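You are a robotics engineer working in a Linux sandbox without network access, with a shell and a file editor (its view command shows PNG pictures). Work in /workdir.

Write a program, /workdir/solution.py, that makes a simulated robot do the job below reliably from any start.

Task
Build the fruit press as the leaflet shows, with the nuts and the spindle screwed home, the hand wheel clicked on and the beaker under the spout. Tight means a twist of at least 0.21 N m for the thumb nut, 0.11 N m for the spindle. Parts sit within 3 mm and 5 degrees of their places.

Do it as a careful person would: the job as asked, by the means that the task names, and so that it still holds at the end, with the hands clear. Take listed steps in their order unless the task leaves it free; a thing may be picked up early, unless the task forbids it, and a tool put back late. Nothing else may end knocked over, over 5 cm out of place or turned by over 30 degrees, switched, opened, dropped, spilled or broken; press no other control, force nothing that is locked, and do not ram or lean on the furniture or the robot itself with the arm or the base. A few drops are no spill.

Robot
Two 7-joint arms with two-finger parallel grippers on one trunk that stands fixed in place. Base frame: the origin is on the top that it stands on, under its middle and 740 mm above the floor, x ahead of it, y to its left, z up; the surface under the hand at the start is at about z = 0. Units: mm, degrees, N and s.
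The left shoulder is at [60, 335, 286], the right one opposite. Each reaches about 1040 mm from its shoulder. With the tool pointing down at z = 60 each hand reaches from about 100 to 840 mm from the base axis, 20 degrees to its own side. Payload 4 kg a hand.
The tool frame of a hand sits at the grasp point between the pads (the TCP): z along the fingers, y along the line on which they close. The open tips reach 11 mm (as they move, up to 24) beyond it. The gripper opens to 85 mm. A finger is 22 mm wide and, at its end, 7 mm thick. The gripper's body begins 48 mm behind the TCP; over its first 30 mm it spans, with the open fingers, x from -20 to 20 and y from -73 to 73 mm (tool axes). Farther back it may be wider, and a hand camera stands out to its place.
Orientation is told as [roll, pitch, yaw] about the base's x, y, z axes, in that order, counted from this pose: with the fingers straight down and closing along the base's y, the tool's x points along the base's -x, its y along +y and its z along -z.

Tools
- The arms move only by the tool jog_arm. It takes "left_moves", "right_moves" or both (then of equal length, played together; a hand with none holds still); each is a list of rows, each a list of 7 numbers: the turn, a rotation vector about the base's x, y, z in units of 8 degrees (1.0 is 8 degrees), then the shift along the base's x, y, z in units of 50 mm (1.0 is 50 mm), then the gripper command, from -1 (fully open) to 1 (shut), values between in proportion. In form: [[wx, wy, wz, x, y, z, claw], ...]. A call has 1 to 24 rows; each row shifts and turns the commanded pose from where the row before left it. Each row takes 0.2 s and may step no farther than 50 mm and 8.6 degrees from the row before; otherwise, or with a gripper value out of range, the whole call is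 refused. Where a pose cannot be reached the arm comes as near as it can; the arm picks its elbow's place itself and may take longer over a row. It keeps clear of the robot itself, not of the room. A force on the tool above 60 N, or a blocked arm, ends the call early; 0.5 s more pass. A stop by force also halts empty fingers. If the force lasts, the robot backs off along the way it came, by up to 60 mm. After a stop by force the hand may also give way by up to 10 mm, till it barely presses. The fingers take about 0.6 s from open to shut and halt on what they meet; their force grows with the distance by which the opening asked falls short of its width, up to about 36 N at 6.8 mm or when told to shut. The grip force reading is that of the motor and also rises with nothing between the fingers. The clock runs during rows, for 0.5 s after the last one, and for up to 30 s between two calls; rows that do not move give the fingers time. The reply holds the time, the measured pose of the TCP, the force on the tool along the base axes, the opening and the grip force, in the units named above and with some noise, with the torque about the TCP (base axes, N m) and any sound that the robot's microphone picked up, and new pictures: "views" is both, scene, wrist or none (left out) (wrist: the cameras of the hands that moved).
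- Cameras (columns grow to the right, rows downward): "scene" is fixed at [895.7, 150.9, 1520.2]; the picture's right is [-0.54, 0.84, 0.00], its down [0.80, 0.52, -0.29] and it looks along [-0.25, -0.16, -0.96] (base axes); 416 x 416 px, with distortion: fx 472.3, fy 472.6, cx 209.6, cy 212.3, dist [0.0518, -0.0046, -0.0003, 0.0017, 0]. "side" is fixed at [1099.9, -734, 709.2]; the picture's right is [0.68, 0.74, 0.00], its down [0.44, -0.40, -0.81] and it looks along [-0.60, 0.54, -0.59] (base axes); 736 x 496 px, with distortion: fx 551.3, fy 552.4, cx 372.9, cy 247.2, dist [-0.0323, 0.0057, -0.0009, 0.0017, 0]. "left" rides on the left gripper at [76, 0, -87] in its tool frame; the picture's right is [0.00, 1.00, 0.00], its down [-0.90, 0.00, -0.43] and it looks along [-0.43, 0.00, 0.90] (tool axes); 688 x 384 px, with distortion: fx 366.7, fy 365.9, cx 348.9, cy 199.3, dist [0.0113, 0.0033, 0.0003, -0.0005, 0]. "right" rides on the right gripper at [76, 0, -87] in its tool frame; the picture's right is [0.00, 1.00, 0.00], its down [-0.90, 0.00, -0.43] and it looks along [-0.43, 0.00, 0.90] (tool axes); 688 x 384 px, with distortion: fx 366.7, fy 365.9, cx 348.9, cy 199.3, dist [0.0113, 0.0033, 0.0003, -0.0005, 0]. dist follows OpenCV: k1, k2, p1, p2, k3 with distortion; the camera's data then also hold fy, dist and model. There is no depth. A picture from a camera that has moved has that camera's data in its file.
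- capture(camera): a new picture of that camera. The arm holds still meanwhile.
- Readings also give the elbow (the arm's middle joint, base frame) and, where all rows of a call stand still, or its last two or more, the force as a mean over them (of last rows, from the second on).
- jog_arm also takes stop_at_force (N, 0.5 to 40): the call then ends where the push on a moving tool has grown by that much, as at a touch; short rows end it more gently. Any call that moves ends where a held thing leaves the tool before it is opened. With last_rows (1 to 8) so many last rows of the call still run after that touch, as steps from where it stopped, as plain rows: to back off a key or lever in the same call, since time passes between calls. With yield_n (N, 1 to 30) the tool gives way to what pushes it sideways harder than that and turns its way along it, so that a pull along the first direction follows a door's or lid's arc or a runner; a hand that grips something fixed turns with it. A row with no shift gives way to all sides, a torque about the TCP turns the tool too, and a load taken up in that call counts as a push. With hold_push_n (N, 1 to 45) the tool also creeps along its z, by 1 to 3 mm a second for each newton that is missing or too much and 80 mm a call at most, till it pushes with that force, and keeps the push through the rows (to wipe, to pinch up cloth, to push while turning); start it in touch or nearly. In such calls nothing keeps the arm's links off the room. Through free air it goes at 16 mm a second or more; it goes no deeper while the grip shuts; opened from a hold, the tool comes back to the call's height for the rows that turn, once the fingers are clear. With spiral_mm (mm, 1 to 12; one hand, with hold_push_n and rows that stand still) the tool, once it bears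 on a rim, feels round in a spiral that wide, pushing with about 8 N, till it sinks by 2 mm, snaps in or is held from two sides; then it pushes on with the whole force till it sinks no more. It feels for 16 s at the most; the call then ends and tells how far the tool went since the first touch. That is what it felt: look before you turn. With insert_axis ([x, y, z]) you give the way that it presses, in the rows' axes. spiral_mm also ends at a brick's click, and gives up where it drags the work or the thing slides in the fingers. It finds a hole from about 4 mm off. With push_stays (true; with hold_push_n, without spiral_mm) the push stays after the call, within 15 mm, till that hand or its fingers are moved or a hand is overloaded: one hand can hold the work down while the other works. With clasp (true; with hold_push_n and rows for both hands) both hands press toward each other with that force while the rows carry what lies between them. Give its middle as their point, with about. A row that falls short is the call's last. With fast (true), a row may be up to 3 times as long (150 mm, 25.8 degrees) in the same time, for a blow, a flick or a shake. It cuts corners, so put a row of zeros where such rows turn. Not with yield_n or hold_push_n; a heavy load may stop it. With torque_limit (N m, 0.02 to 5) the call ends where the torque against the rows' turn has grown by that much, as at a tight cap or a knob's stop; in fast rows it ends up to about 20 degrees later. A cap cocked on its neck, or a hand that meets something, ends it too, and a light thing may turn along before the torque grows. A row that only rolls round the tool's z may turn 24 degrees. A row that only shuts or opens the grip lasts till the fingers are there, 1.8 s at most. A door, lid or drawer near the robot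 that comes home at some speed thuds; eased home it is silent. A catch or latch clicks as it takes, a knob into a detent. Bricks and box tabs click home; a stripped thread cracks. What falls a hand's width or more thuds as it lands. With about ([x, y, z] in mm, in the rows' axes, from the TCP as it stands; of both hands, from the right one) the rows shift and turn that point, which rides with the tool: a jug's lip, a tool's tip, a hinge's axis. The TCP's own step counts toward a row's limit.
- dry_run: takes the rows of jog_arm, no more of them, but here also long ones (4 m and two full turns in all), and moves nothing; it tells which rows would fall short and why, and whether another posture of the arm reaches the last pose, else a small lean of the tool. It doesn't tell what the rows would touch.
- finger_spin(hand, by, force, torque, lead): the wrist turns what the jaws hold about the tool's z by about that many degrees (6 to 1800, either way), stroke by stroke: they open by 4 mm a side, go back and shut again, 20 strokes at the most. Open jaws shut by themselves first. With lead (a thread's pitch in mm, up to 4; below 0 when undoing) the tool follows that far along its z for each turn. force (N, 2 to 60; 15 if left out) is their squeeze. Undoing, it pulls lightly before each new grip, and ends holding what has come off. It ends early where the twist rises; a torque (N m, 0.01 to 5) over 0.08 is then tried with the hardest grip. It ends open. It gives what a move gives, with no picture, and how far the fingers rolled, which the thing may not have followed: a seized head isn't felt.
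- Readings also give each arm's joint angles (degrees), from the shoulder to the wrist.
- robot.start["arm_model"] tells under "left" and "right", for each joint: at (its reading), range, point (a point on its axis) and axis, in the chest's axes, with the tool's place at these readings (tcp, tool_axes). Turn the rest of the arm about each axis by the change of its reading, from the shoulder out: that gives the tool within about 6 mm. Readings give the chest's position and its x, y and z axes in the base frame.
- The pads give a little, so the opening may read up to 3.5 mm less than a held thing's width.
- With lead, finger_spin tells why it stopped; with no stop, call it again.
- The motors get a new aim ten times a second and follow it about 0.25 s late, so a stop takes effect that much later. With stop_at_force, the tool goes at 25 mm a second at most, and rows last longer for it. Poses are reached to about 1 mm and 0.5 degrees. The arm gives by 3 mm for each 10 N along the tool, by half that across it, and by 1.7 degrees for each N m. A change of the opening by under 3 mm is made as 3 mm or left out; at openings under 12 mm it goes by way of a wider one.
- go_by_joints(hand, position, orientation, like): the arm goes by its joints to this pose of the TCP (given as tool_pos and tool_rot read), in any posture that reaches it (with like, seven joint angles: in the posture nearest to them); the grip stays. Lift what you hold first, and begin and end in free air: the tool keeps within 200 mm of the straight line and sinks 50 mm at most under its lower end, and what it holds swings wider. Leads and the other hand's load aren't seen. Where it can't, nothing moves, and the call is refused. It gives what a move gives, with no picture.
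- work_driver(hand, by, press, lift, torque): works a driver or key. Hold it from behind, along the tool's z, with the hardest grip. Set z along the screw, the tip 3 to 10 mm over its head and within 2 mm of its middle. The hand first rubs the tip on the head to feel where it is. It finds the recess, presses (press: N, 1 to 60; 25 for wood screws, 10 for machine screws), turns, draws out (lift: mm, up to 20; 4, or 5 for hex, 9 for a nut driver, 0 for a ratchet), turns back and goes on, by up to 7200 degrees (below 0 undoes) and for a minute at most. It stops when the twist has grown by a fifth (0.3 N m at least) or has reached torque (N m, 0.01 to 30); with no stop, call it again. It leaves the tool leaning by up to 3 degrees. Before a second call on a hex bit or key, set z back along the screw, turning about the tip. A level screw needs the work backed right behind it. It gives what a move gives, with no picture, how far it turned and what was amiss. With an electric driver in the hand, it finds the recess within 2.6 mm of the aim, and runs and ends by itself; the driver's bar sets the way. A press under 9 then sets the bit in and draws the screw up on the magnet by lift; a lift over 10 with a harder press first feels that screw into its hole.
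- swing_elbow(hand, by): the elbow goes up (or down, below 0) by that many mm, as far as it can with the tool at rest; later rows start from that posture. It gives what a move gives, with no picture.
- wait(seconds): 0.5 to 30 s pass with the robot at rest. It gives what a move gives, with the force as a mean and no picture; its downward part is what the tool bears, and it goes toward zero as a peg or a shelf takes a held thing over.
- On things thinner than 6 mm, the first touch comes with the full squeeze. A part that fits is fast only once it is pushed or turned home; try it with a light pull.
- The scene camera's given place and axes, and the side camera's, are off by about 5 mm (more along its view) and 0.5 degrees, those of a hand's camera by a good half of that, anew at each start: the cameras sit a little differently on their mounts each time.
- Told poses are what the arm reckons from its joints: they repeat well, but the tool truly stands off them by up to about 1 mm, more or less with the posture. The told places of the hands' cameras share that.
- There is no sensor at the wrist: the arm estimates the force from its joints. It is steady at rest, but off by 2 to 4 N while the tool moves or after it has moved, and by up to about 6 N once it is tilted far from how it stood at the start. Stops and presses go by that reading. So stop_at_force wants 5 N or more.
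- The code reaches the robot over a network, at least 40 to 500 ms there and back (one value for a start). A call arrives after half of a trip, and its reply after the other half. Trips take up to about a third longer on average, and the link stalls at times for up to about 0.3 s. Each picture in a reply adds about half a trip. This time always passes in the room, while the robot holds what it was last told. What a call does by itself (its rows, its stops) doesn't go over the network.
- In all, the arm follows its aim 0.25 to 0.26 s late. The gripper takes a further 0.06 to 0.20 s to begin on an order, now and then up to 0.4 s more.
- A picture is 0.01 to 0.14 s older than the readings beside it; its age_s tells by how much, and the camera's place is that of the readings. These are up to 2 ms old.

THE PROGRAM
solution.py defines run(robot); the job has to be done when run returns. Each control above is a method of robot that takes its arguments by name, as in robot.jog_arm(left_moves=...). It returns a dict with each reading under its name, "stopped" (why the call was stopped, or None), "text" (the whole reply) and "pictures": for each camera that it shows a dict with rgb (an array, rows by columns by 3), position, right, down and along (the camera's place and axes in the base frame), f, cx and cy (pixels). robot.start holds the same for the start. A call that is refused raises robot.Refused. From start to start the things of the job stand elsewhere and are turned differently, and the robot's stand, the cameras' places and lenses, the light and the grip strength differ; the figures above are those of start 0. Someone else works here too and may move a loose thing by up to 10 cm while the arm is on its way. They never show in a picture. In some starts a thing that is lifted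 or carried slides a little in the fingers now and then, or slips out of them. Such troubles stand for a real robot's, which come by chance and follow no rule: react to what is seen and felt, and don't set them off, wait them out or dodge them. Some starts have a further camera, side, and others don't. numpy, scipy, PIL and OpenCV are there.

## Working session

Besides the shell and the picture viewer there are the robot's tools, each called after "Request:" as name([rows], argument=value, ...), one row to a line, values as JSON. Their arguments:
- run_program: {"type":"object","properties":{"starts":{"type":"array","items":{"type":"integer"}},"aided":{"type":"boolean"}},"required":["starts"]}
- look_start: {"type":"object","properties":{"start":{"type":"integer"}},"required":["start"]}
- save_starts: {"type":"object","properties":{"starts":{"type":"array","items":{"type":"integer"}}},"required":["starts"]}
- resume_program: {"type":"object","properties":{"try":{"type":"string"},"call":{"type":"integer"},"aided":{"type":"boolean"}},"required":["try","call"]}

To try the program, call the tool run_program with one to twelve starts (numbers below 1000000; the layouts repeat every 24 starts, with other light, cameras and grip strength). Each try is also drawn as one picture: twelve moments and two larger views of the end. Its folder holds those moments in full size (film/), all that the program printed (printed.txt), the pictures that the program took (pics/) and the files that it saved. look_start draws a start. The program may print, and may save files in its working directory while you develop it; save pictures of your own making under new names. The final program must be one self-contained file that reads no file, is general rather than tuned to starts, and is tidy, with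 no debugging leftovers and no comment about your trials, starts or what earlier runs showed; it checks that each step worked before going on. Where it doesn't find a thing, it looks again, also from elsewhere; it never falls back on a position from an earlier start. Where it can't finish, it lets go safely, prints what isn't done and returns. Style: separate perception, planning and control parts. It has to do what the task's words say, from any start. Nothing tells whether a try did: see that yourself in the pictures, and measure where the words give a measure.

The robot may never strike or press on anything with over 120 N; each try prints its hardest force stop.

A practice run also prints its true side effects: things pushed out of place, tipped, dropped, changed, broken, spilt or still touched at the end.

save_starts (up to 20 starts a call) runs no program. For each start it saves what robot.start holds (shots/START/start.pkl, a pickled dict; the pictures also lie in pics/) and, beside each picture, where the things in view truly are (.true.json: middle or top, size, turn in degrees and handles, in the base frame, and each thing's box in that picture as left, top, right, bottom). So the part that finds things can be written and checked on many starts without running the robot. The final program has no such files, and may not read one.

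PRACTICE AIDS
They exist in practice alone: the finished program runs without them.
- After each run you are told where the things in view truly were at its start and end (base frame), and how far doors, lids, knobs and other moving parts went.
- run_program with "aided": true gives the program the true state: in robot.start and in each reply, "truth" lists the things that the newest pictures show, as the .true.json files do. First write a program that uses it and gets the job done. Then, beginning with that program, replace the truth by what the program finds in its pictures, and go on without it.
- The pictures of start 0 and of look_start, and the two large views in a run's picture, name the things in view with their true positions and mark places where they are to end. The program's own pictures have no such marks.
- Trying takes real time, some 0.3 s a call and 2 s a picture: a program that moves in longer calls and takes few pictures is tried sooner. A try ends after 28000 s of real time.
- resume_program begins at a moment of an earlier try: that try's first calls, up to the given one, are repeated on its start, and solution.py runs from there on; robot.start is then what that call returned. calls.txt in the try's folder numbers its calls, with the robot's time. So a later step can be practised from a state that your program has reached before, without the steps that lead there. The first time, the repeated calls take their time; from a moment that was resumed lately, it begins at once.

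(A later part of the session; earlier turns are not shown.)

```bash
cd /workdir/dev; cat src/30_perception.py
```

```text
# ======================================================================================
# Perception: things are found by their colours and then placed exactly by their edges.
# ======================================================================================

class View:
    """A picture, freed of distortion, and the pose of its camera (x right, y down, z along)."""

    def __init__(self, picture, mount=None, hand=None):
        self.lens = np.array([[picture["f"], 0, picture["cx"]],
                              [0, picture.get("fy", picture["f"]), picture["cy"]], [0, 0, 1.0]])
        rgb = np.asarray(picture["rgb"], np.float32)
        size = rgb.shape[1], rgb.shape[0]
        distortion = np.array(picture.get("dist", np.zeros(5)), float)
        maps = cv2.initUndistortRectifyMap(self.lens, distortion, None, self.lens, size, cv2.CV_32FC1)
        self.rgb = cv2.remap(rgb, *maps, cv2.INTER_CUBIC, borderMode=cv2.BORDER_REPLICATE).clip(0, 255)
        axes = np.array([picture["right"], picture["down"], picture["along"]], float).T
        self.told = shift(*picture["position"])
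        self.told[:3, :3] = Rotation.from_matrix(axes).as_matrix()
        self.pose = self.told if mount is None else self.told @ mount
        self.doubt = 2.0 if mount is None else 0.0      # about the camera's height
        self.hand = hand

    def project(self, points):
        local = moved(inverse(self.pose), points)
        return (local / np.maximum(local[:, 2:], 1.0) @ self.lens.T)[:, :2]

    def rays(self, pixels):
        local = np.c_[pixels, np.ones(len(pixels))] @ inverse(self.lens).T
        return unit(local) @ self.pose[:3, :3].T

    def shows(self, points, border=3):
        pixels = self.project(points)
        ahead = (points - self.pose[:3, 3]) @ self.pose[:3, 2] > 20
        limit = np.array(self.rgb.shape[1::-1]) - 1 - border
        return ahead & (pixels >= border).all(1) & (pixels <= limit).all(1)

    def cast(self, things, pixels):
        """For each pixel: the distance to the first surface, its normal and its material."""
        origin, directions = self.pose[:3, 3], self.rays(pixels)
        depth = origin[2] / np.maximum(-directions[:, 2], 1e-3)
        normal = np.tile([0.0, 0.0, 1.0], (len(pixels), 1))
        material = np.full(len(pixels), "table", object)
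        for thing in list(things) + ([self.hand] if self.hand else []):
            eye, local = moved(inverse(thing.pose), origin), directions @ thing.pose[:3, :3]
            for solid in thing.shape.solids:
                toward = solid.middle - eye
                near = np.flatnonzero(toward @ toward - (local @ toward) ** 2 < solid.radius ** 2)
                if len(near) and solid.material != "camera":
                    distance, facing = solid.cast(eye, local[near])
                    first = distance < depth[near]
                    hit = near[first]
                    depth[hit], material[hit] = distance[first], solid.material
                    normal[hit] = facing[first] @ thing.pose[:3, :3].T
        return depth, normal, material


# How red, warm, rich in colour, dark and unlike the bluish table each material looks.
LOOKS = {"table": (0, 0, 0, 0, 0), "hand": (0, 0, 0, 0, 0), "steel": (0, 0, 0, 0, 0.6),
         "black": (0, 0, 0, 0.4, 0.6), "red": (1, 0, 0, 0, 0.6), "enamel": (1, 0, 0, 0, 0.6),
         "pale": (0, 1, 0, 0, 0.6), "wood": (0, 1, 1, 0, 0.6), "brass": (0, 1, 1, 0, 0.6)}


def looks_of(materials):
    return np.array([LOOKS[material] for material in materials], float).reshape(-1, 5)


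def traits(rgb):
    """The looks of some colours."""
    red, green, blue = np.moveaxis(rgb + 6, -1, 0)
    rosy, sunny = (red - green) / (red + green), (green - blue) / (green + blue)
    redness = ramp(rosy - 0.45 * sunny, 0.06, 0.22)
    warmth, richness = ramp(rosy + sunny, -0.03, 0.12), ramp(sunny, 0.12, 0.45)
    return np.stack([redness, warmth * (1 - redness), richness * (1 - redness),
                     -np.log(red + green + blue), ramp(rosy, -0.09, 0.07)], -1)


def sample(image, pixels):
    pixels = pixels.astype(np.float32)
    return cv2.remap(image, pixels[..., 0], pixels[..., 1], cv2.INTER_LINEAR,
                     borderMode=cv2.BORDER_REPLICATE)


class Outline:
    """The edges of some things that a view should show, and the picture's edges across them."""

    STEP = 0.5

    def __init__(self, view, things, others, reach):
        self.view = view
        self._choose(things, list(things) + list(others))
        self.offsets = np.arange(-reach, reach + 0.1, self.STEP)
        self.peaks = self.fine = np.zeros((0, len(self.offsets)))
        if len(self.points):
            self._measure(reach)

    def _choose(self, things, scene):
        view = self.view
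        points = np.vstack([moved(t.pose, t.shape.edges[0]) for t in things])
        spans = np.vstack([t.shape.edges[1] @ t.pose[:3, :3].T * t.shape.edges[2][:, None] for t in things])
        inside = view.shows(points)
        points, spans = points[inside], spans[inside]
        pixels = view.project(points)
        run = view.project(points + spans) - pixels
        across = unit(run) @ [[0, 1], [-1, 0]]
        (depth_a, normal_a, side_a), (depth_b, normal_b, side_b) = (
            view.cast(scene, pixels + offset * across) for offset in (-0.03, 0.03))
        visible = np.abs(np.minimum(depth_a, depth_b) - norm(points - view.pose[:3, 3], axis=1)) < 1.5
        sharp = (np.abs(depth_a - depth_b) > 4) | ((normal_a * normal_b).sum(1) < 0.8)
        keep = np.flatnonzero(visible & ((side_a != side_b) | sharp & (side_a != "enamel")))
        for offset in (-3, 3):
            keep = keep[view.cast(scene, pixels[keep] + offset * across[keep])[2] != "hand"]
        self.points, self.pixels, self.across = points[keep], pixels[keep], across[keep]
        self.contrast = looks_of(side_b[keep]) - looks_of(side_a[keep])
        self.weights = np.minimum(norm(run[keep], axis=1) / 3, 1.5)
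        self.weights *= np.where(self.contrast.any(1), 1.0, 0.5)

    def _measure(self, reach):
        offsets = np.arange(-reach - 2, reach + 2.1, self.STEP)
        line = self.pixels[:, None] + offsets[:, None] * self.across[:, None]
        along = (self.across @ [[0, 1], [-1, 0]])[:, None]
        colours = np.mean([sample(self.view.rgb, line + side * along) for side in (-1, 0, 1)], axis=0)
        slope = norm(colours[:, 5:-1] - colours[:, 1:-5], axis=2)
        before, here, after = slope[:, :-2], slope[:, 1:-1], slope[:, 2:]
        change = traits(colours[:, 8:]) - traits(colours[:, :-8])
        size = (self.contrast ** 2).sum(1)[:, None]
        agreement = np.einsum("nsk,nk->ns", change, self.contrast) / np.maximum(size, 1)
        agreement = np.where(size > 0, np.interp(agreement, [-0.1, 0.0, 0.3], [0.0, 0.25, 1.0]), 1.0)
        self.peaks = np.where((here >= before) & (here > after), ramp(here, 7, 35) * agreement, 0.0)
        bend = np.minimum(before - 2 * here + after, -1e-6)
        self.fine = self.offsets + self.STEP * np.clip((before - after) / (2 * bend), -0.5, 0.5)

    def rates(self, frame):
        """Pixels across each edge for each mm and degree that the things move in a frame."""
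        camera = self.view.pose
        local = moved(inverse(camera), self.points)
        flat = self.across * np.diag(self.view.lens)[:2] / local[:, 2:]
        pull = np.c_[flat, -(flat * local[:, :2]).sum(1) / local[:, 2]] @ camera[:3, :3].T
        twist = np.radians(np.cross(self.points - frame[:3, 3], pull))
        return np.c_[pull @ frame[:3, :3], twist @ frame[:3, :3]]

    def score(self, shifts, blur):
        """How well the picture backs the edges under each column of shifts."""
        backing = self.peaks.copy()
        for lag in range(1, int(2.5 * blur / self.STEP) + 1):
            faded = self.peaks * np.exp(-0.5 * (lag * self.STEP / blur) ** 2)
            backing[:, lag:] = np.maximum(backing[:, lag:], faded[:, :-lag])
            backing[:, :-lag] = np.maximum(backing[:, :-lag], faded[:, lag:])
        backing[:, [0, -1]] = 0
        columns = np.clip((shifts - self.offsets[0]) / self.STEP + 0.5, 0, len(self.offsets) - 1)
        return self.weights @ np.take_along_axis(backing, columns.astype(int), axis=1)

    def matches(self, shifts, blur):
        """Where the picture's edge lies across each edge, and how far that is to be trusted."""
        backing = self.peaks * np.exp(-0.5 * ((self.fine - shifts[:, None]) / blur) ** 2)
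        best = np.arange(len(backing)), backing.argmax(1)
        return self.fine[best], backing[best] * self.weights


@dataclass
class Fit:
    motion: np.ndarray      # takes the expected poses to the found ones
    support: float          # the share of the expected edges that the pictures show
    extent: float           # how much edge was to be seen

    @property
    def weight(self):
        """How much more edge speaks for the fit than against it."""
        return (self.support - 0.4) * self.extent


def fit(views, things, others, frame, spread):
    """Moves things together, about a frame and within a spread of its six freedoms, onto their edges."""
    spread = np.array(spread, float)
    chance = np.random.default_rng(0)
    found = np.zeros(6)
    for scale in (1.0, 0.35, 0.0, 0.0):
        motion = frame @ nudge(found) @ inverse(frame)
        placed = carried(motion, things)
        sway = scale * (spread[:3].max() + np.radians(spread[3:].max()) * things[0].shape.radius)
        outlines = []
        for view in views:
            pixels_per_mm = view.lens[0, 0] / norm(placed[0].middle - view.pose[:3, 3])
            outlines.append(Outline(view, placed, others, int(min(4 + 2.5 * sway * pixels_per_mm, 40))))
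        extent = sum(outline.weights.sum() for outline in outlines)
        if extent < 3:
            return Fit(np.eye(4), 0.0, extent)
        rates = [outline.rates(motion @ frame) * spread for outline in outlines]
        prior = found / np.maximum(spread, 1e-9)
        step = np.zeros(6)
        for width, blur in [(1.0, 1.6), (0.4, 1.1), (0.15, 0.8)] if scale else []:
            scans = np.kron(np.eye(6)[spread > 0], np.linspace(-2.5, 2.5, 101)[:, None])
            trials = step + np.vstack([chance.normal(size=(1200, 6)) * width * 1.2, scans]) * scale
            merit = sum(o.score(r @ trials.T, blur) for o, r in zip(outlines, rates)) / extent
            step = trials[np.argmax(merit - 0.005 * ((prior + trials) ** 2).sum(1))]
        for blur in (1.2, 1.0, 0.8, 0.8):
            normal, pull, backing = np.eye(6), -prior, 0.0
            for outline, rate in zip(outlines, rates):
                offsets, trust = outline.matches(rate @ step, blur)
                normal = normal + rate.T @ (rate * trust[:, None])
                pull = pull + rate.T @ (offsets * trust)
                backing += trust.sum()
            step = np.linalg.solve(normal, pull)
        found = found + step * spread
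    return Fit(frame @ nudge(found) @ inverse(frame), backing / extent, extent)


def colour_of(material):
    """The trait that tells a material from the table, or None."""
    return next((trait for trait in (0, 1, 3) if LOOKS[material][trait]), None)


class Evidence:
    """What a view shows outside the known things: traits of colour, and edges by their direction."""

    DIRECTIONS = 8

    def __init__(self, view, known):
        self.view = view
        height, width = view.rgb.shape[:2]
        grid = np.stack(np.meshgrid(np.arange(2, width, 4), np.arange(2, height, 4)), -1)
        free = (view.cast(known, grid.reshape(-1, 2))[2] == "table").reshape(grid.shape[:2])
        free = cv2.resize(cv2.erode(free.astype(np.uint8), np.ones((2, 2))), (width, height))
        smooth = cv2.GaussianBlur(view.rgb, (0, 0), 0.8)
        seen = traits(smooth)
        dark = seen[..., 3] - np.percentile(seen[..., 3], 30)
        seen[..., 3] = ramp(dark, 0.15, 0.9) * (1 - seen[..., [0, 2]].max(2))
        self.layers = [seen[..., trait] * free for trait in range(4)]
        right, down = (cv2.Sobel(smooth, -1, *order) / 8 for order in ((1, 0), (0, 1)))
        for angle in np.arange(self.DIRECTIONS) * np.pi / self.DIRECTIONS:
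            x, y = unit(view.pose[:2, :2].T @ [np.cos(angle), np.sin(angle)]).astype(np.float32)
            slope = norm(x * right + y * down, axis=2) - norm(y * right - x * down, axis=2)
            self.layers.append(cv2.dilate(ramp(slope, 4, 20), np.ones((2, 2))) * free)

    def plan(self, layer, height, origin, cell, size):
        """A layer as a map of the level plane at some height."""
        plane = np.array([[cell, 0, origin[0]], [0, cell, origin[1]], [0, 0, height], [0, 0, 1]])
        camera = self.view.lens @ inverse(self.view.pose)[:3]
        return cv2.warpPerspective(self.layers[layer].astype(np.float32), camera @ plane, size,
                                   flags=cv2.INTER_LINEAR | cv2.WARP_INVERSE_MAP)


def colour_probes(things, chance):
    """The trait of the things' main colour, points on them that have it, and points beside them."""
    trait = colour_of(things[0].shape.solids[0].material)
    skin = np.vstack([thing.skin for thing in things])
    cover = [moved(thing.pose, solid.skin(4.0)) for thing in things for solid in thing.shape.solids
             if colour_of(solid.material) != trait]
    if cover and trait is not None:
        cover = np.vstack(cover)
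        gap, nearest = cKDTree(cover[:, :2]).query(skin[:, :2])
        skin = skin[(gap > 3) | (cover[nearest, 2] < skin[:, 2] - 5)]
    angles = chance.uniform(0, 2 * np.pi, len(skin))
    beside = skin + 9 * np.c_[np.cos(angles), np.sin(angles), np.zeros(len(skin))]
    beside = beside[cKDTree(skin[:, :2]).query(beside[:, :2])[0] > 5]
    return trait, chance.choice(skin, 80), chance.choice(beside, 40)


def edge_probes(things, chance):
    """Points on the edges that the things show from above, and the bearings across them."""
    above = View({"rgb": np.zeros((400, 400, 3)), "position": [*things[0].middle[:2], 3000], "f": 3000,
                  "cx": 200, "cy": 200, "right": [1, 0, 0], "down": [0, -1, 0], "along": [0, 0, -1]})
    outline = Outline(above, things, [], 1)
    chosen = chance.choice(len(outline.points), 100, p=outline.weights / outline.weights.sum())
    return outline.points[chosen], -bearing(outline.across[chosen].T)


def sweep(evidence, things, area, period, count):
    """The likeliest motions that shift and turn some things together within an area (x0, x1, y0, y1)."""
    cell = 2.5
    chance = np.random.default_rng(0)
    middle = things[0].middle[:2]
    trait, inside, beside = colour_probes(things, chance)
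    edges, bearings = edge_probes(things, chance)
    points = np.vstack([inside, beside, edges]) - [*middle, 0]
    share = 0.0 if trait is None else 0.4
    weights = np.r_[np.full(len(inside), share / len(inside)), np.full(len(beside), -0.8 * share / len(beside)),
                    np.full(len(edges), (1 - share) / len(edges))].astype(np.float32)
    heights = np.round(points[:, 2] / 3) * 3
    radius = norm(points[:, :2], axis=1).max()
    pad = int(radius / cell) + 2
    columns, rows = int((area[1] - area[0]) / cell), int((area[3] - area[2]) / cell)

    @lru_cache(maxsize=None)
    def plan(layer, height):
        origin = area[0] - pad * cell, area[2] - pad * cell
        return evidence.plan(layer, height, origin, cell, (columns + 2 * pad, rows + 2 * pad))

    best, best_angle = np.zeros((rows, columns), np.float32), np.zeros((rows, columns))
    for angle in np.arange(0, period, np.degrees(6 / radius)) if period else [0]:
        total = np.zeros_like(best)
        corners = np.round(spun(points[:, :2], angle) / cell).astype(int) + pad
        directions = np.round((bearings + angle) / 180 * evidence.DIRECTIONS) % evidence.DIRECTIONS
        layers = np.r_[np.full(len(inside) + len(beside), trait or 0), 4 + directions].astype(int)
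        for (column, row), layer, height, weight in zip(corners, layers, heights, weights):
            total += weight * plan(layer, height)[row:row + rows, column:column + columns]
        best_angle[total > best] = angle
        best = np.maximum(best, total)
    places = []
    while len(places) < count and best.max() > 0.15:
        row, column = np.unravel_index(best.argmax(), best.shape)
        place = shift(area[0] + column * cell, area[2] + row * cell) @ turn(z=best_angle[row, column])
        places.append((float(best[row, column]), place @ shift(*-middle)))
        cv2.circle(best, (int(column), int(row)), int(max(15, radius / 4) / cell), 0, -1)
    return places


def centre_frame(thing):
    return shift(*thing.middle) @ turn(z=heading(thing.pose))


def slide_fit(view, things, others, sway, period):
    """Fits things that stand on the table, within a few times `sway` of where they are thought to be."""
    spin = min(np.degrees(2 * sway / things[0].shape.radius), 9) if period else 0
    found = fit([view], things, others, centre_frame(things[0]), (sway, sway, view.doubt, 0, 0, spin))
    found.motion[2, 3] = 0
    return found


def search(views, things, known, area, period):
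    """The best match of things that stand together somewhere in an area: its merit and the motion there."""
    best = 0.0, None
    for view in views:
        for score, motion in sweep(Evidence(view, known), things, area, period, 3):
            if score < best[0] - 0.3:
                break
            found = slide_fit(view, carried(motion, things), known, 4, period)
            merit = (score + found.support) / 2
            if merit > best[0]:
                best = merit, found.motion @ motion
    return best


def calibrate(views, thing, others):
    """How a hand's camera really sits on its mount, and the pose of the thing that the views show."""
    mount, pose = np.eye(4), thing.pose
    for spread in ((6, 6, 4, 0.4, 0.4, 2), (1, 1, 1, 0.3, 0.3, 0.5)):
        placed = thing.at(pose)
        frame = centre_frame(placed)
        sightings = []
        for view in views:
            view.pose = view.told @ mount
            found = fit([view], [placed], others, frame, spread)
            if found.support > 0.4:
                sightings.append((view.told, inverse(view.pose) @ found.motion @ frame))
        if len(sightings) < 3:
            return None

        def placing(values):
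            return frame @ nudge([values[6], values[7], 0, 0, 0, values[8]])

        def misfit(values):
            errors = [values[:6] / [3, 3, 3, 0.3, 0.3, 0.3], values[6:] / 20]
            for told, seen in sightings:
                offset, rotation = step_between(placing(values), told @ nudge(values[:6]) @ seen)
                errors += [offset / [0.35, 0.35, 0.7], rotation / [0.25, 0.25, 0.15]]
            return np.concatenate(errors)

        values = least_squares(misfit, np.zeros(9), loss="soft_l1", f_scale=2.0).x
        mount, pose = nudge(values[:6]), placing(values) @ inverse(frame) @ pose
    for view in views:
        view.pose = view.told @ mount
    return mount, pose


class Scene:
    """What is known of the things on the table."""

    AREA = 150, 900, -700, 850
    ON_TABLE = "base", "rack", "beam", "black hoop", "brass hoop", "plunger", "block", "beaker", "wheel", "nut", "nut"

    def __init__(self):
        self.things = [Thing(name, KINDS[name].shape, np.eye(4), lost=True) for name in self.ON_TABLE]
        for host, seats in (("rack", RACK_SEATS), ("block", [BLOCK_SEAT])):
            self.things += [Thing(seat.name, KINDS[seat.name].shape, seat.pose, self.named(host)[0], seat.hover)
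                            for seat in seats]

    def named(self, name):
        return [thing for thing in self.things if thing.name == name]

    def lost(self):
        return [thing for thing in self.things if thing.lost]

    def known(self, *without):
        return [thing for thing in self.things
                if not thing.lost and not (thing.host and thing.host.lost) and thing not in without]

    def group(self, thing):
        """A thing and all that stands in it."""
        return [thing] + [rider for rider in self.things if rider.host is thing and not rider.lost]

    def lose(self, part):
        """Takes a part for lost: it may be anywhere on the table."""
        part.pose, part.host, part.lift, part.lost = np.eye(4), None, 30.0, True

    def shove(self, thing, motion):
        for member in self.group(thing):
            member.pose = motion @ member.pose

    def track(self, view, thing, sway, need=0.42):
        """Places a thing on the table anew if the view shows it about where it was. Returns whether it does."""
        group = self.group(thing)
        steps = int(thing.shape.corners[:, 1].max() / 55) if thing.name == "beam" else 0
        starts = [thing.pose @ shift(y=35 * step) @ inverse(thing.pose) for step in range(-steps, steps + 1)]
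        fits = [slide_fit(view, carried(start, group), self.known(*group), sway, self.period(thing))
                for start in starts]
        found, start = max(zip(fits, starts), key=lambda pair: pair[0].weight)
        if found.support < need or found.extent < 15:
            return False
        self.shove(thing, found.motion @ start)
        return True

    def refine(self, view, part, frame, spread, need=0.33, starts=(np.eye(4),)):
        """Places one part anew, in all six freedoms. Returns whether the view shows it."""
        fits = [fit([view], carried(start, [part]), self.known(part), start @ frame, spread) for start in starts]
        found, start = max(zip(fits, starts), key=lambda pair: pair[0].weight)
        if found.support >= need:
            part.pose = found.motion @ start @ part.pose
        return found.support >= need

    def period(self, thing):
        return KINDS[thing.name].period

    def face(self, views, thing):
        """Gives a thing that looks much the same from both ends a half turn, if the views speak for it."""
        group = self.group(thing)
        half_turn = thing.pose @ turn(z=180) @ inverse(thing.pose)
        both = [[slide_fit(view, carried(start, group), self.known(*group), 4, 360) for view in views]
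                for start in (np.eye(4), half_turn)]
        ahead, behind = (sum(found.weight for found in fits) for fits in both)
        if behind > ahead:
            self.shove(thing, max(both[1], key=lambda found: found.weight).motion @ half_turn)

    def find(self, views, thing):
        """Looks all over the table for a lost thing."""
        merit, motion = search(views, self.group(thing), self.known(), self.AREA, self.period(thing))
        print("find", thing.name, round(merit, 2), None if motion is None else (motion @ thing.pose)[:2, 3].round())
        if merit > 0.5:
            self.shove(thing, motion)
            thing.lost = False
            if self.period(thing) == 360:
                self.face(views, thing)

    def update(self, views):
        """Checks that all things on the table are where they were, and looks for those that are not."""
        for thing in self.known():
            group = self.group(thing)
            showing = [view for view in views if Outline(view, group, self.known(*group), 1).weights.sum() > 15
                       and view.shows(moved(thing.pose, thing.shape.corners)).all()]
            if thing.host is None and showing:
                showing.sort(key=lambda view: norm(view.pose[:3, 3] - thing.middle))
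                thing.lost = not any(self.track(view, thing, 4) for view in showing)
        for thing in self.lost():
            self.find(views, thing)
```

```bash
cd /workdir/dev; cat src/40_planning.py src/50_control.py
```

```text
# ======================================================================================
# Planning: reach, clearance, grasps, viewpoints and routes.
# A stance is a tool pose as six numbers: its position, its lean about x and y, and its yaw,
# which counts on past a half turn so that the wrist is never asked to pass its stop.
# ======================================================================================

DOWN = np.array([0.0, 0.0, -1.0])
CRUISE = 125.0


def pose_of(stance):
    return shift(*stance[:3]) @ turn(*stance[3:5]) @ turn(z=stance[5]) @ FINGERS_DOWN


class Limb:
    """The reach of an arm that works with its elbow up."""

    UPPER_ARM, FOREARM, WRIST = 421.0, 314.0, 309.5

    def __init__(self, shoulder):
        self.shoulder = np.array(shoulder, float)

    def elbow_and_wrist(self, tool):
        wrist = moved(tool, [0, 0, -self.WRIST])
        out = unit(wrist - self.shoulder)
        span = np.clip(norm(wrist - self.shoulder), 150, self.UPPER_ARM + self.FOREARM)
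        along = (self.UPPER_ARM ** 2 - self.FOREARM ** 2 + span ** 2) / (2 * span)
        up = unit(np.dot(DOWN, out) * out - DOWN)
        return self.shoulder + out * along + up * np.sqrt(max(self.UPPER_ARM ** 2 - along ** 2, 0)), wrist

    def posture(self, tool):
        """The span from shoulder to wrist, the wrist's bend, and its roll away from the far side."""
        elbow, wrist = self.elbow_and_wrist(tool)
        forearm = (wrist - elbow) @ tool[:3, :3]
        bend = angle_between(forearm, [0, 0, 1])
        level_roll = self.stance(tool)[5] - bearing(wrist - self.shoulder)
        roll = level_roll + wrapped(bearing(forearm) - level_roll) * ramp(bend, 15, 40)
        return norm(wrist - self.shoulder), bend, max(abs(roll), abs(level_roll))

    def strain(self, tool):
        """How awkward a pose is; infinite if it is out of reach."""
        span, bend, roll = self.posture(tool)
        if not 265 < span < 722 or bend > 112 or roll > 152:
            return np.inf
        return 1.5 * ramp(span, 695, 722) + ramp(bend, 25, 0) + (roll / 150) ** 2 + ramp(roll, 135, 152)

    def stance(self, tool, near=None):
        """The stance of a pose, with the yaw that lies nearest to a given one or to the far side."""
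        lean = unit(np.cross(DOWN, tool[:3, 2])) * angle_between(DOWN, tool[:3, 2])
        if near is None:
            near = bearing(moved(tool, [0, 0, -self.WRIST]) - self.shoulder)
        return np.r_[tool[:3, 3], lean[:2], near + wrapped(heading(turn(*-lean) @ tool) - near)]

    def outward_lean(self, point):
        return np.cross(DOWN, unit((point - self.shoulder) * [1, 1, 0]))[:2]

    def raised(self, stance, height):
        """A stance lifted to a height, and leaning outward as far as the reach demands."""
        stance = np.r_[stance[:2], max(stance[2], height), stance[3:]]
        for _ in range(20):
            span, bend, _ = self.posture(pose_of(stance))
            if span < 718 and bend < 110:
                break
            stance[3:5] += 2 * self.outward_lean(stance[:3])
        return stance


class Obstacles:
    """The table and the surfaces of the things on it."""

    FAR = 25.0

    def __init__(self, things):
        self.points = np.vstack([thing.skin for thing in things] + [np.zeros((0, 3))])

    def gap(self, shape, pose):
        """The room that is left round a shape at a pose, counted up to FAR."""
        local = moved(inverse(pose), self.points)
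        local = local[((local > shape.corners.min(0) - self.FAR) & (local < shape.corners.max(0) + self.FAR)).all(1)]
        gap = self.FAR
        for solid in shape.solids:
            near = local[((local - solid.middle) ** 2).sum(1) < (solid.radius + self.FAR) ** 2]
            gap = min(gap, solid.distance(near).min(initial=self.FAR))
        return gap

    def room(self, limb, tool, opening, load=None):
        """The room round the hand, its forearm and a load, which is a thing posed in the tool's frame."""
        hand = hand_shape(round(opening))
        elbow, wrist = limb.elbow_and_wrist(tool)
        tall = self.points[self.points[:, 2] > min(elbow[2], wrist[2]) - 90] - elbow
        share = np.clip(tall @ (wrist - elbow) / limb.FOREARM ** 2, 0, 1)
        forearm = norm(tall - share[:, None] * (wrist - elbow), axis=1).min(initial=np.inf) - 60
        room = min(self.gap(hand, tool), forearm, 3 * moved(tool, hand.corners)[:, 2].min())
        return room if load is None else min(room, self.gap(load.shape, tool @ load.pose))


def row_count(start, end, pace, turning=8.0):
    change = end - start
    return max(norm(change[:3]) / pace, (norm(change[3:5]) + abs(change[5])) / turning)


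def plan_route(limb, start, goal, obstacles, opening, load=None):
    """Stances that lead up, across and down to a goal with room to spare, or None.

    A long way is gone above all that stands on the table, since loose things may have been moved.
    """
    corners = np.vstack([hand_shape(round(opening)).corners] + ([moved(load.pose, load.shape.corners)] if load else []))
    floor = CRUISE if norm(goal[:2] - start[:2]) > 60 else 0

    def room(stance):
        return obstacles.room(limb, pose_of(stance), opening, load)

    def is_free(first, last, need, lowest=-np.inf):
        shares = np.linspace(0, 1, int(row_count(first, last, 12, 5)) + 2)
        return (all(moved(pose_of(end), corners)[:, 2].min() >= lowest for end in (first, last))
                and all(room(first + (last - first) * share) >= need for share in shares))

    leaving, arriving = (min(room(end) - 2, 8) for end in (start, goal))
    if is_free(start, goal, 18, floor):
        return [goal]
    for need in (18, 8):
        for height in np.arange(max(start[2], goal[2]), 520, 20):
            up, over = limb.raised(start, height), limb.raised(goal, height)
            if is_free(up, over, need, floor) and is_free(start, up, leaving) and is_free(over, goal, arriving):
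                return [up, over, goal]
    return None


def plan_view(limb, target, distance, camera_bearing, obstacles, opening, obliquity=25.5):
    """A tool pose whose camera looks at a point, from about a bearing and so far off the vertical."""
    choices = []
    for yaw, lean in product(camera_bearing + np.arange(-180, 180, 15), (0, 8, 16, 25.5, 34, 42)):
        tool = pose_of(np.r_[0, 0, 0, lean * limb.outward_lean(target), yaw])
        camera = tool @ CAMERA_IN_TOOL
        tool[:3, 3] = target - distance * camera[:3, 2] - camera[:3, 3]
        cost = (limb.strain(tool) + abs(yaw - camera_bearing) / 20 + lean / 40
                + abs(angle_between(camera[:3, 2], DOWN) - obliquity) / 10)
        if cost < np.inf:
            choices.append((cost, tool))
    choices.sort(key=lambda choice: choice[0])
    return next((tool for _, tool in choices if obstacles.room(limb, tool, opening) > 18), None)


@dataclass
class Transfer:
    cost: float
    part: Thing
    grasp: Grasp
    host: Thing
    seat: Seat              # turned to suit the grasp
    pick: np.ndarray = None     # the part's pose where it is taken, turned likewise

    def target(self, height=0.0, aside=0.0):
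        """The part's pose at its seat, or above and beside it."""
        return shift(z=height) @ frame_of(self.host) @ shift(aside) @ self.seat.pose


def best_turn(limb, pose, period, grasp, obstacles, way_in):
    """Of the turns under which a part looks the same, the best for a grasp: its cost and the pose."""
    poses = [pose @ turn(z=angle) for angle in np.arange(0, 360, period or 15)]
    strains = [max(limb.strain(turned @ grasp.tool), limb.strain(shift(*way_in) @ turned @ grasp.tool))
               for turned in poses]
    best = np.inf, None
    for index in np.argsort(strains):
        if strains[index] >= best[0]:
            break
        tool = poses[index] @ grasp.tool
        room = min(obstacles.room(limb, shift(*np.multiply(way_in, share)) @ tool, grasp.width + grasp.spare)
                   for share in (0, 0.15, 0.3, 0.6, 1))
        cost = strains[index] + 3 * ramp(room, 7, 1)
        if room > 1 and cost < best[0]:
            best = cost, poses[index]
    return best


def plan_placing(limb, part, grasp, host, seat, obstacles):
    """How an arm puts a part, held in some way, into a seat; None if it cannot."""
    frame = frame_of(host)
    way_in = frame[:3, :3] @ [seat.aside, 0, 4 if seat.aside else seat.hover]
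    cost, place = best_turn(limb, frame @ seat.pose, KINDS[part.name].period, grasp, obstacles, way_in)
    return None if place is None else Transfer(cost, part, grasp, host, replace(seat, pose=inverse(frame) @ place))


def plan_transfer(limb, part, host, seat, obstacles):
    """The best way for an arm to take a part to a seat, or None."""
    kind = KINDS[part.name]
    best = None
    for grasp in sorted(kind.grasps, key=lambda grasp: grasp.cost):
        if best and grasp.cost >= best.cost:
            break
        cost, pick = best_turn(limb, part.pose, kind.period, grasp, obstacles, (0, 0, part.lift))
        plan = None if pick is None else plan_placing(limb, part, grasp, host, seat, obstacles)
        if plan and (not best or plan.cost + cost + grasp.cost < best.cost):
            best = replace(plan, cost=plan.cost + cost + grasp.cost, pick=pick)
    return best
# ======================================================================================
# Control: the arms' moves, grips and pictures.
# ======================================================================================

class Trouble(Exception):
    """A step did not go as it should."""


class Link:
    """The robot and its latest readings."""

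    def __init__(self, robot):
        self.robot = robot
        self.readings = dict(robot.start)
        self.heard = ""

    def call(self, control, **arguments):
        try:
            reply = getattr(self.robot, control)(**arguments)
        except self.robot.Refused as refusal:
            raise Trouble(f"{control} was refused: {refusal}") from refusal
        self.readings.update(reply)
        self.heard += "".join(line for line in reply["text"].splitlines() if line.startswith("heard"))
        return reply

    def view(self, camera):
        return View(self.call("capture", camera=camera)["pictures"][camera])


def eased(start, goal, pace):
    """Poses, one to a row, on the straight way between two stances; a quick move eases in and out."""
    count = int(np.ceil(row_count(start, goal, pace) - 1e-6))
    ease = [1 / 3, 2 / 3] if pace > 10 and row_count(start, goal, 12, 3) > 1 else []
    speeds = np.array(ease + [1.0] * max(count - len(ease), 0 if ease else 1) + ease[::-1])
    return [pose_of(start + (goal - start) * share) for share in np.cumsum(speeds) / speeds.sum()]


class Arm:
    MAX_ROWS = 24

    def __init__(self, link, side):
        self.link, self.side = link, side
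        self.sign = 1 if side == "left" else -1
        self.limb = Limb(np.add(link.readings["chest position"], [60, 335 * self.sign, 0]))
        self.mount = None       # how its camera sits, once that is measured
        self.asked = 85.0
        self.load = None        # the held part, posed in the tool's frame
        self.aim = self.yaw = None
        self.take_bearings()

    def reading(self, name):
        return np.array(self.link.readings[f"{self.side}_{name}"], float)

    @property
    def tool(self):
        pose = shift(*self.reading("tool_pos"))
        pose[:3, :3] = Rotation.from_euler("xyz", self.reading("tool_rot"), degrees=True).as_matrix()
        return pose @ turn(y=180)

    @property
    def stance(self):
        return self.stance_of(self.aim)

    @property
    def opening(self):
        return float(self.reading("grip_width"))

    def stance_of(self, tool):
        """The stance of a pose near the present one."""
        return self.limb.stance(tool, self.yaw)

    def take_bearings(self):
        """Reads off where the tool is and how far the wrist is wound up."""
        self.aim = self.tool
        self.yaw = bearing(self.aim[:3, 3] - self.limb.shoulder) - self.sign * self.reading("joint angles")[6]

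    def jog(self, steps, **options):
        """Sends shifts and turns as rows. Returns why the arm was stopped, or None."""
        rows = [[*(rotation / 8 * min(1, 8.55 / max(norm(rotation), 1e-9))),
                 *(offset / 50 * min(1, 49.8 / max(norm(offset), 1e-9))), 1 - 2 * self.asked / 85]
                for offset, rotation in steps]
        return self.link.call("jog_arm", **{f"{self.side}_moves": np.round(rows, 5).tolist()}, **options)["stopped"]

    def hold(self, rows=1, **options):
        return self.jog([(np.zeros(3), np.zeros(3))] * rows, **options)

    def follow(self, poses, **options):
        """Goes through poses, one to a row. Returns why the arm was stopped, or None.

        Part of what the arm misses a pose by is chance, so the next move makes up for only part of it.
        """
        for first in range(0, len(poses), self.MAX_ROWS):
            chain = [self.aim] + poses[first:first + self.MAX_ROWS]
            stopped = self.jog([step_between(a, b) for a, b in zip(chain, chain[1:])], **options)
            reached = np.argmin([row_count(self.limb.stance(pose), self.limb.stance(self.tool), 45)
                                 for pose in chain]) if stopped else len(chain) - 1
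            for pose in chain[:reached + 1]:
                self.yaw = self.stance_of(pose)[5]
            self.aim = self.tool if stopped else chain[-1]
            if stopped:
                return stopped
        miss = norm(self.aim[:3, 3] - self.tool[:3, 3])
        self.aim = blend(self.aim, self.tool, 0.55 + 0.45 * ramp(miss, 1.2, 4))
        return None

    def sail(self, stances, pace=45.0):
        """Goes through free air, straight from each stance to the next."""
        poses = []
        for start, goal in zip([self.stance] + stances, stances):
            if goal is stances[-1] or row_count(start, goal, 2, 1) > 1:
                poses += poses[-1:] + eased(start, goal, pace)
        stopped = self.follow(poses)
        if stopped:
            raise Trouble(f"the {self.side} arm was stopped: {stopped}")

    def move(self, tool, pace=45.0):
        self.sail([self.stance_of(tool)], pace)

    def rise(self, height, pace=45.0):
        self.move(shift(z=height) @ self.aim, pace)

    def settle(self, tool, tolerance=0.7):
        """Makes up for what the last move missed a pose by."""
        for allowed in (tolerance, 1.5 * tolerance, 2.5 * tolerance):
            if norm(self.tool[:2, 3] - tool[:2, 3]) > allowed:
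                self.move(tool)
        if norm(self.tool[:3, 3] - tool[:3, 3]) > 5:
            raise Trouble(f"the {self.side} arm does not get to where it is sent")

    def feel(self, tool, force, pace):
        """Goes slowly toward a pose until it is there or pushes with a force. Returns whether it does push."""
        stopped = self.follow(eased(self.stance, self.stance_of(tool), pace), stop_at_force=force)
        if stopped and "force" not in stopped:
            raise Trouble(f"the {self.side} arm was stopped: {stopped}")
        return bool(stopped)

    def grope(self, reach, force):
        """Feels round for a hole under the held part."""
        self.hold(2, hold_push_n=force, spiral_mm=reach, insert_axis=list(DOWN))
        self.aim = shift(z=-0.6 * max(self.reading("contact_force")[2], 0)) @ self.tool

    def spin(self, angle, pitch, torque=None):
        """Turns what is between the jaws. Returns how far the fingers rolled, and whether the twist rose."""
        options = {"torque": torque} if torque else {"force": 40}
        reply = self.link.call("finger_spin", hand=self.side, by=angle, lead=pitch * np.sign(angle), **options)
        self.take_bearings()
        self.asked = self.opening
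        return abs(reply.get("fingers rolled", 0.0)), bool(reply["stopped"])

    def travel(self, tool, obstacles):
        """Goes to a pose by a route that keeps clear of the obstacles."""
        route = plan_route(self.limb, self.stance, self.limb.stance(tool), obstacles,
                           max(self.opening, self.asked), self.load)
        if route is None:
            raise Trouble(f"the {self.side} arm has no free route")
        self.sail(route)

    def grip(self, opening):
        self.asked = float(np.clip(opening, 0, 85))
        self.hold()

    def look(self):
        self.hold(views="wrist")
        hand = Thing("hand", hand_shape(round(self.opening)), self.tool)
        return View(self.link.readings["pictures"][self.side], self.mount, hand)
```

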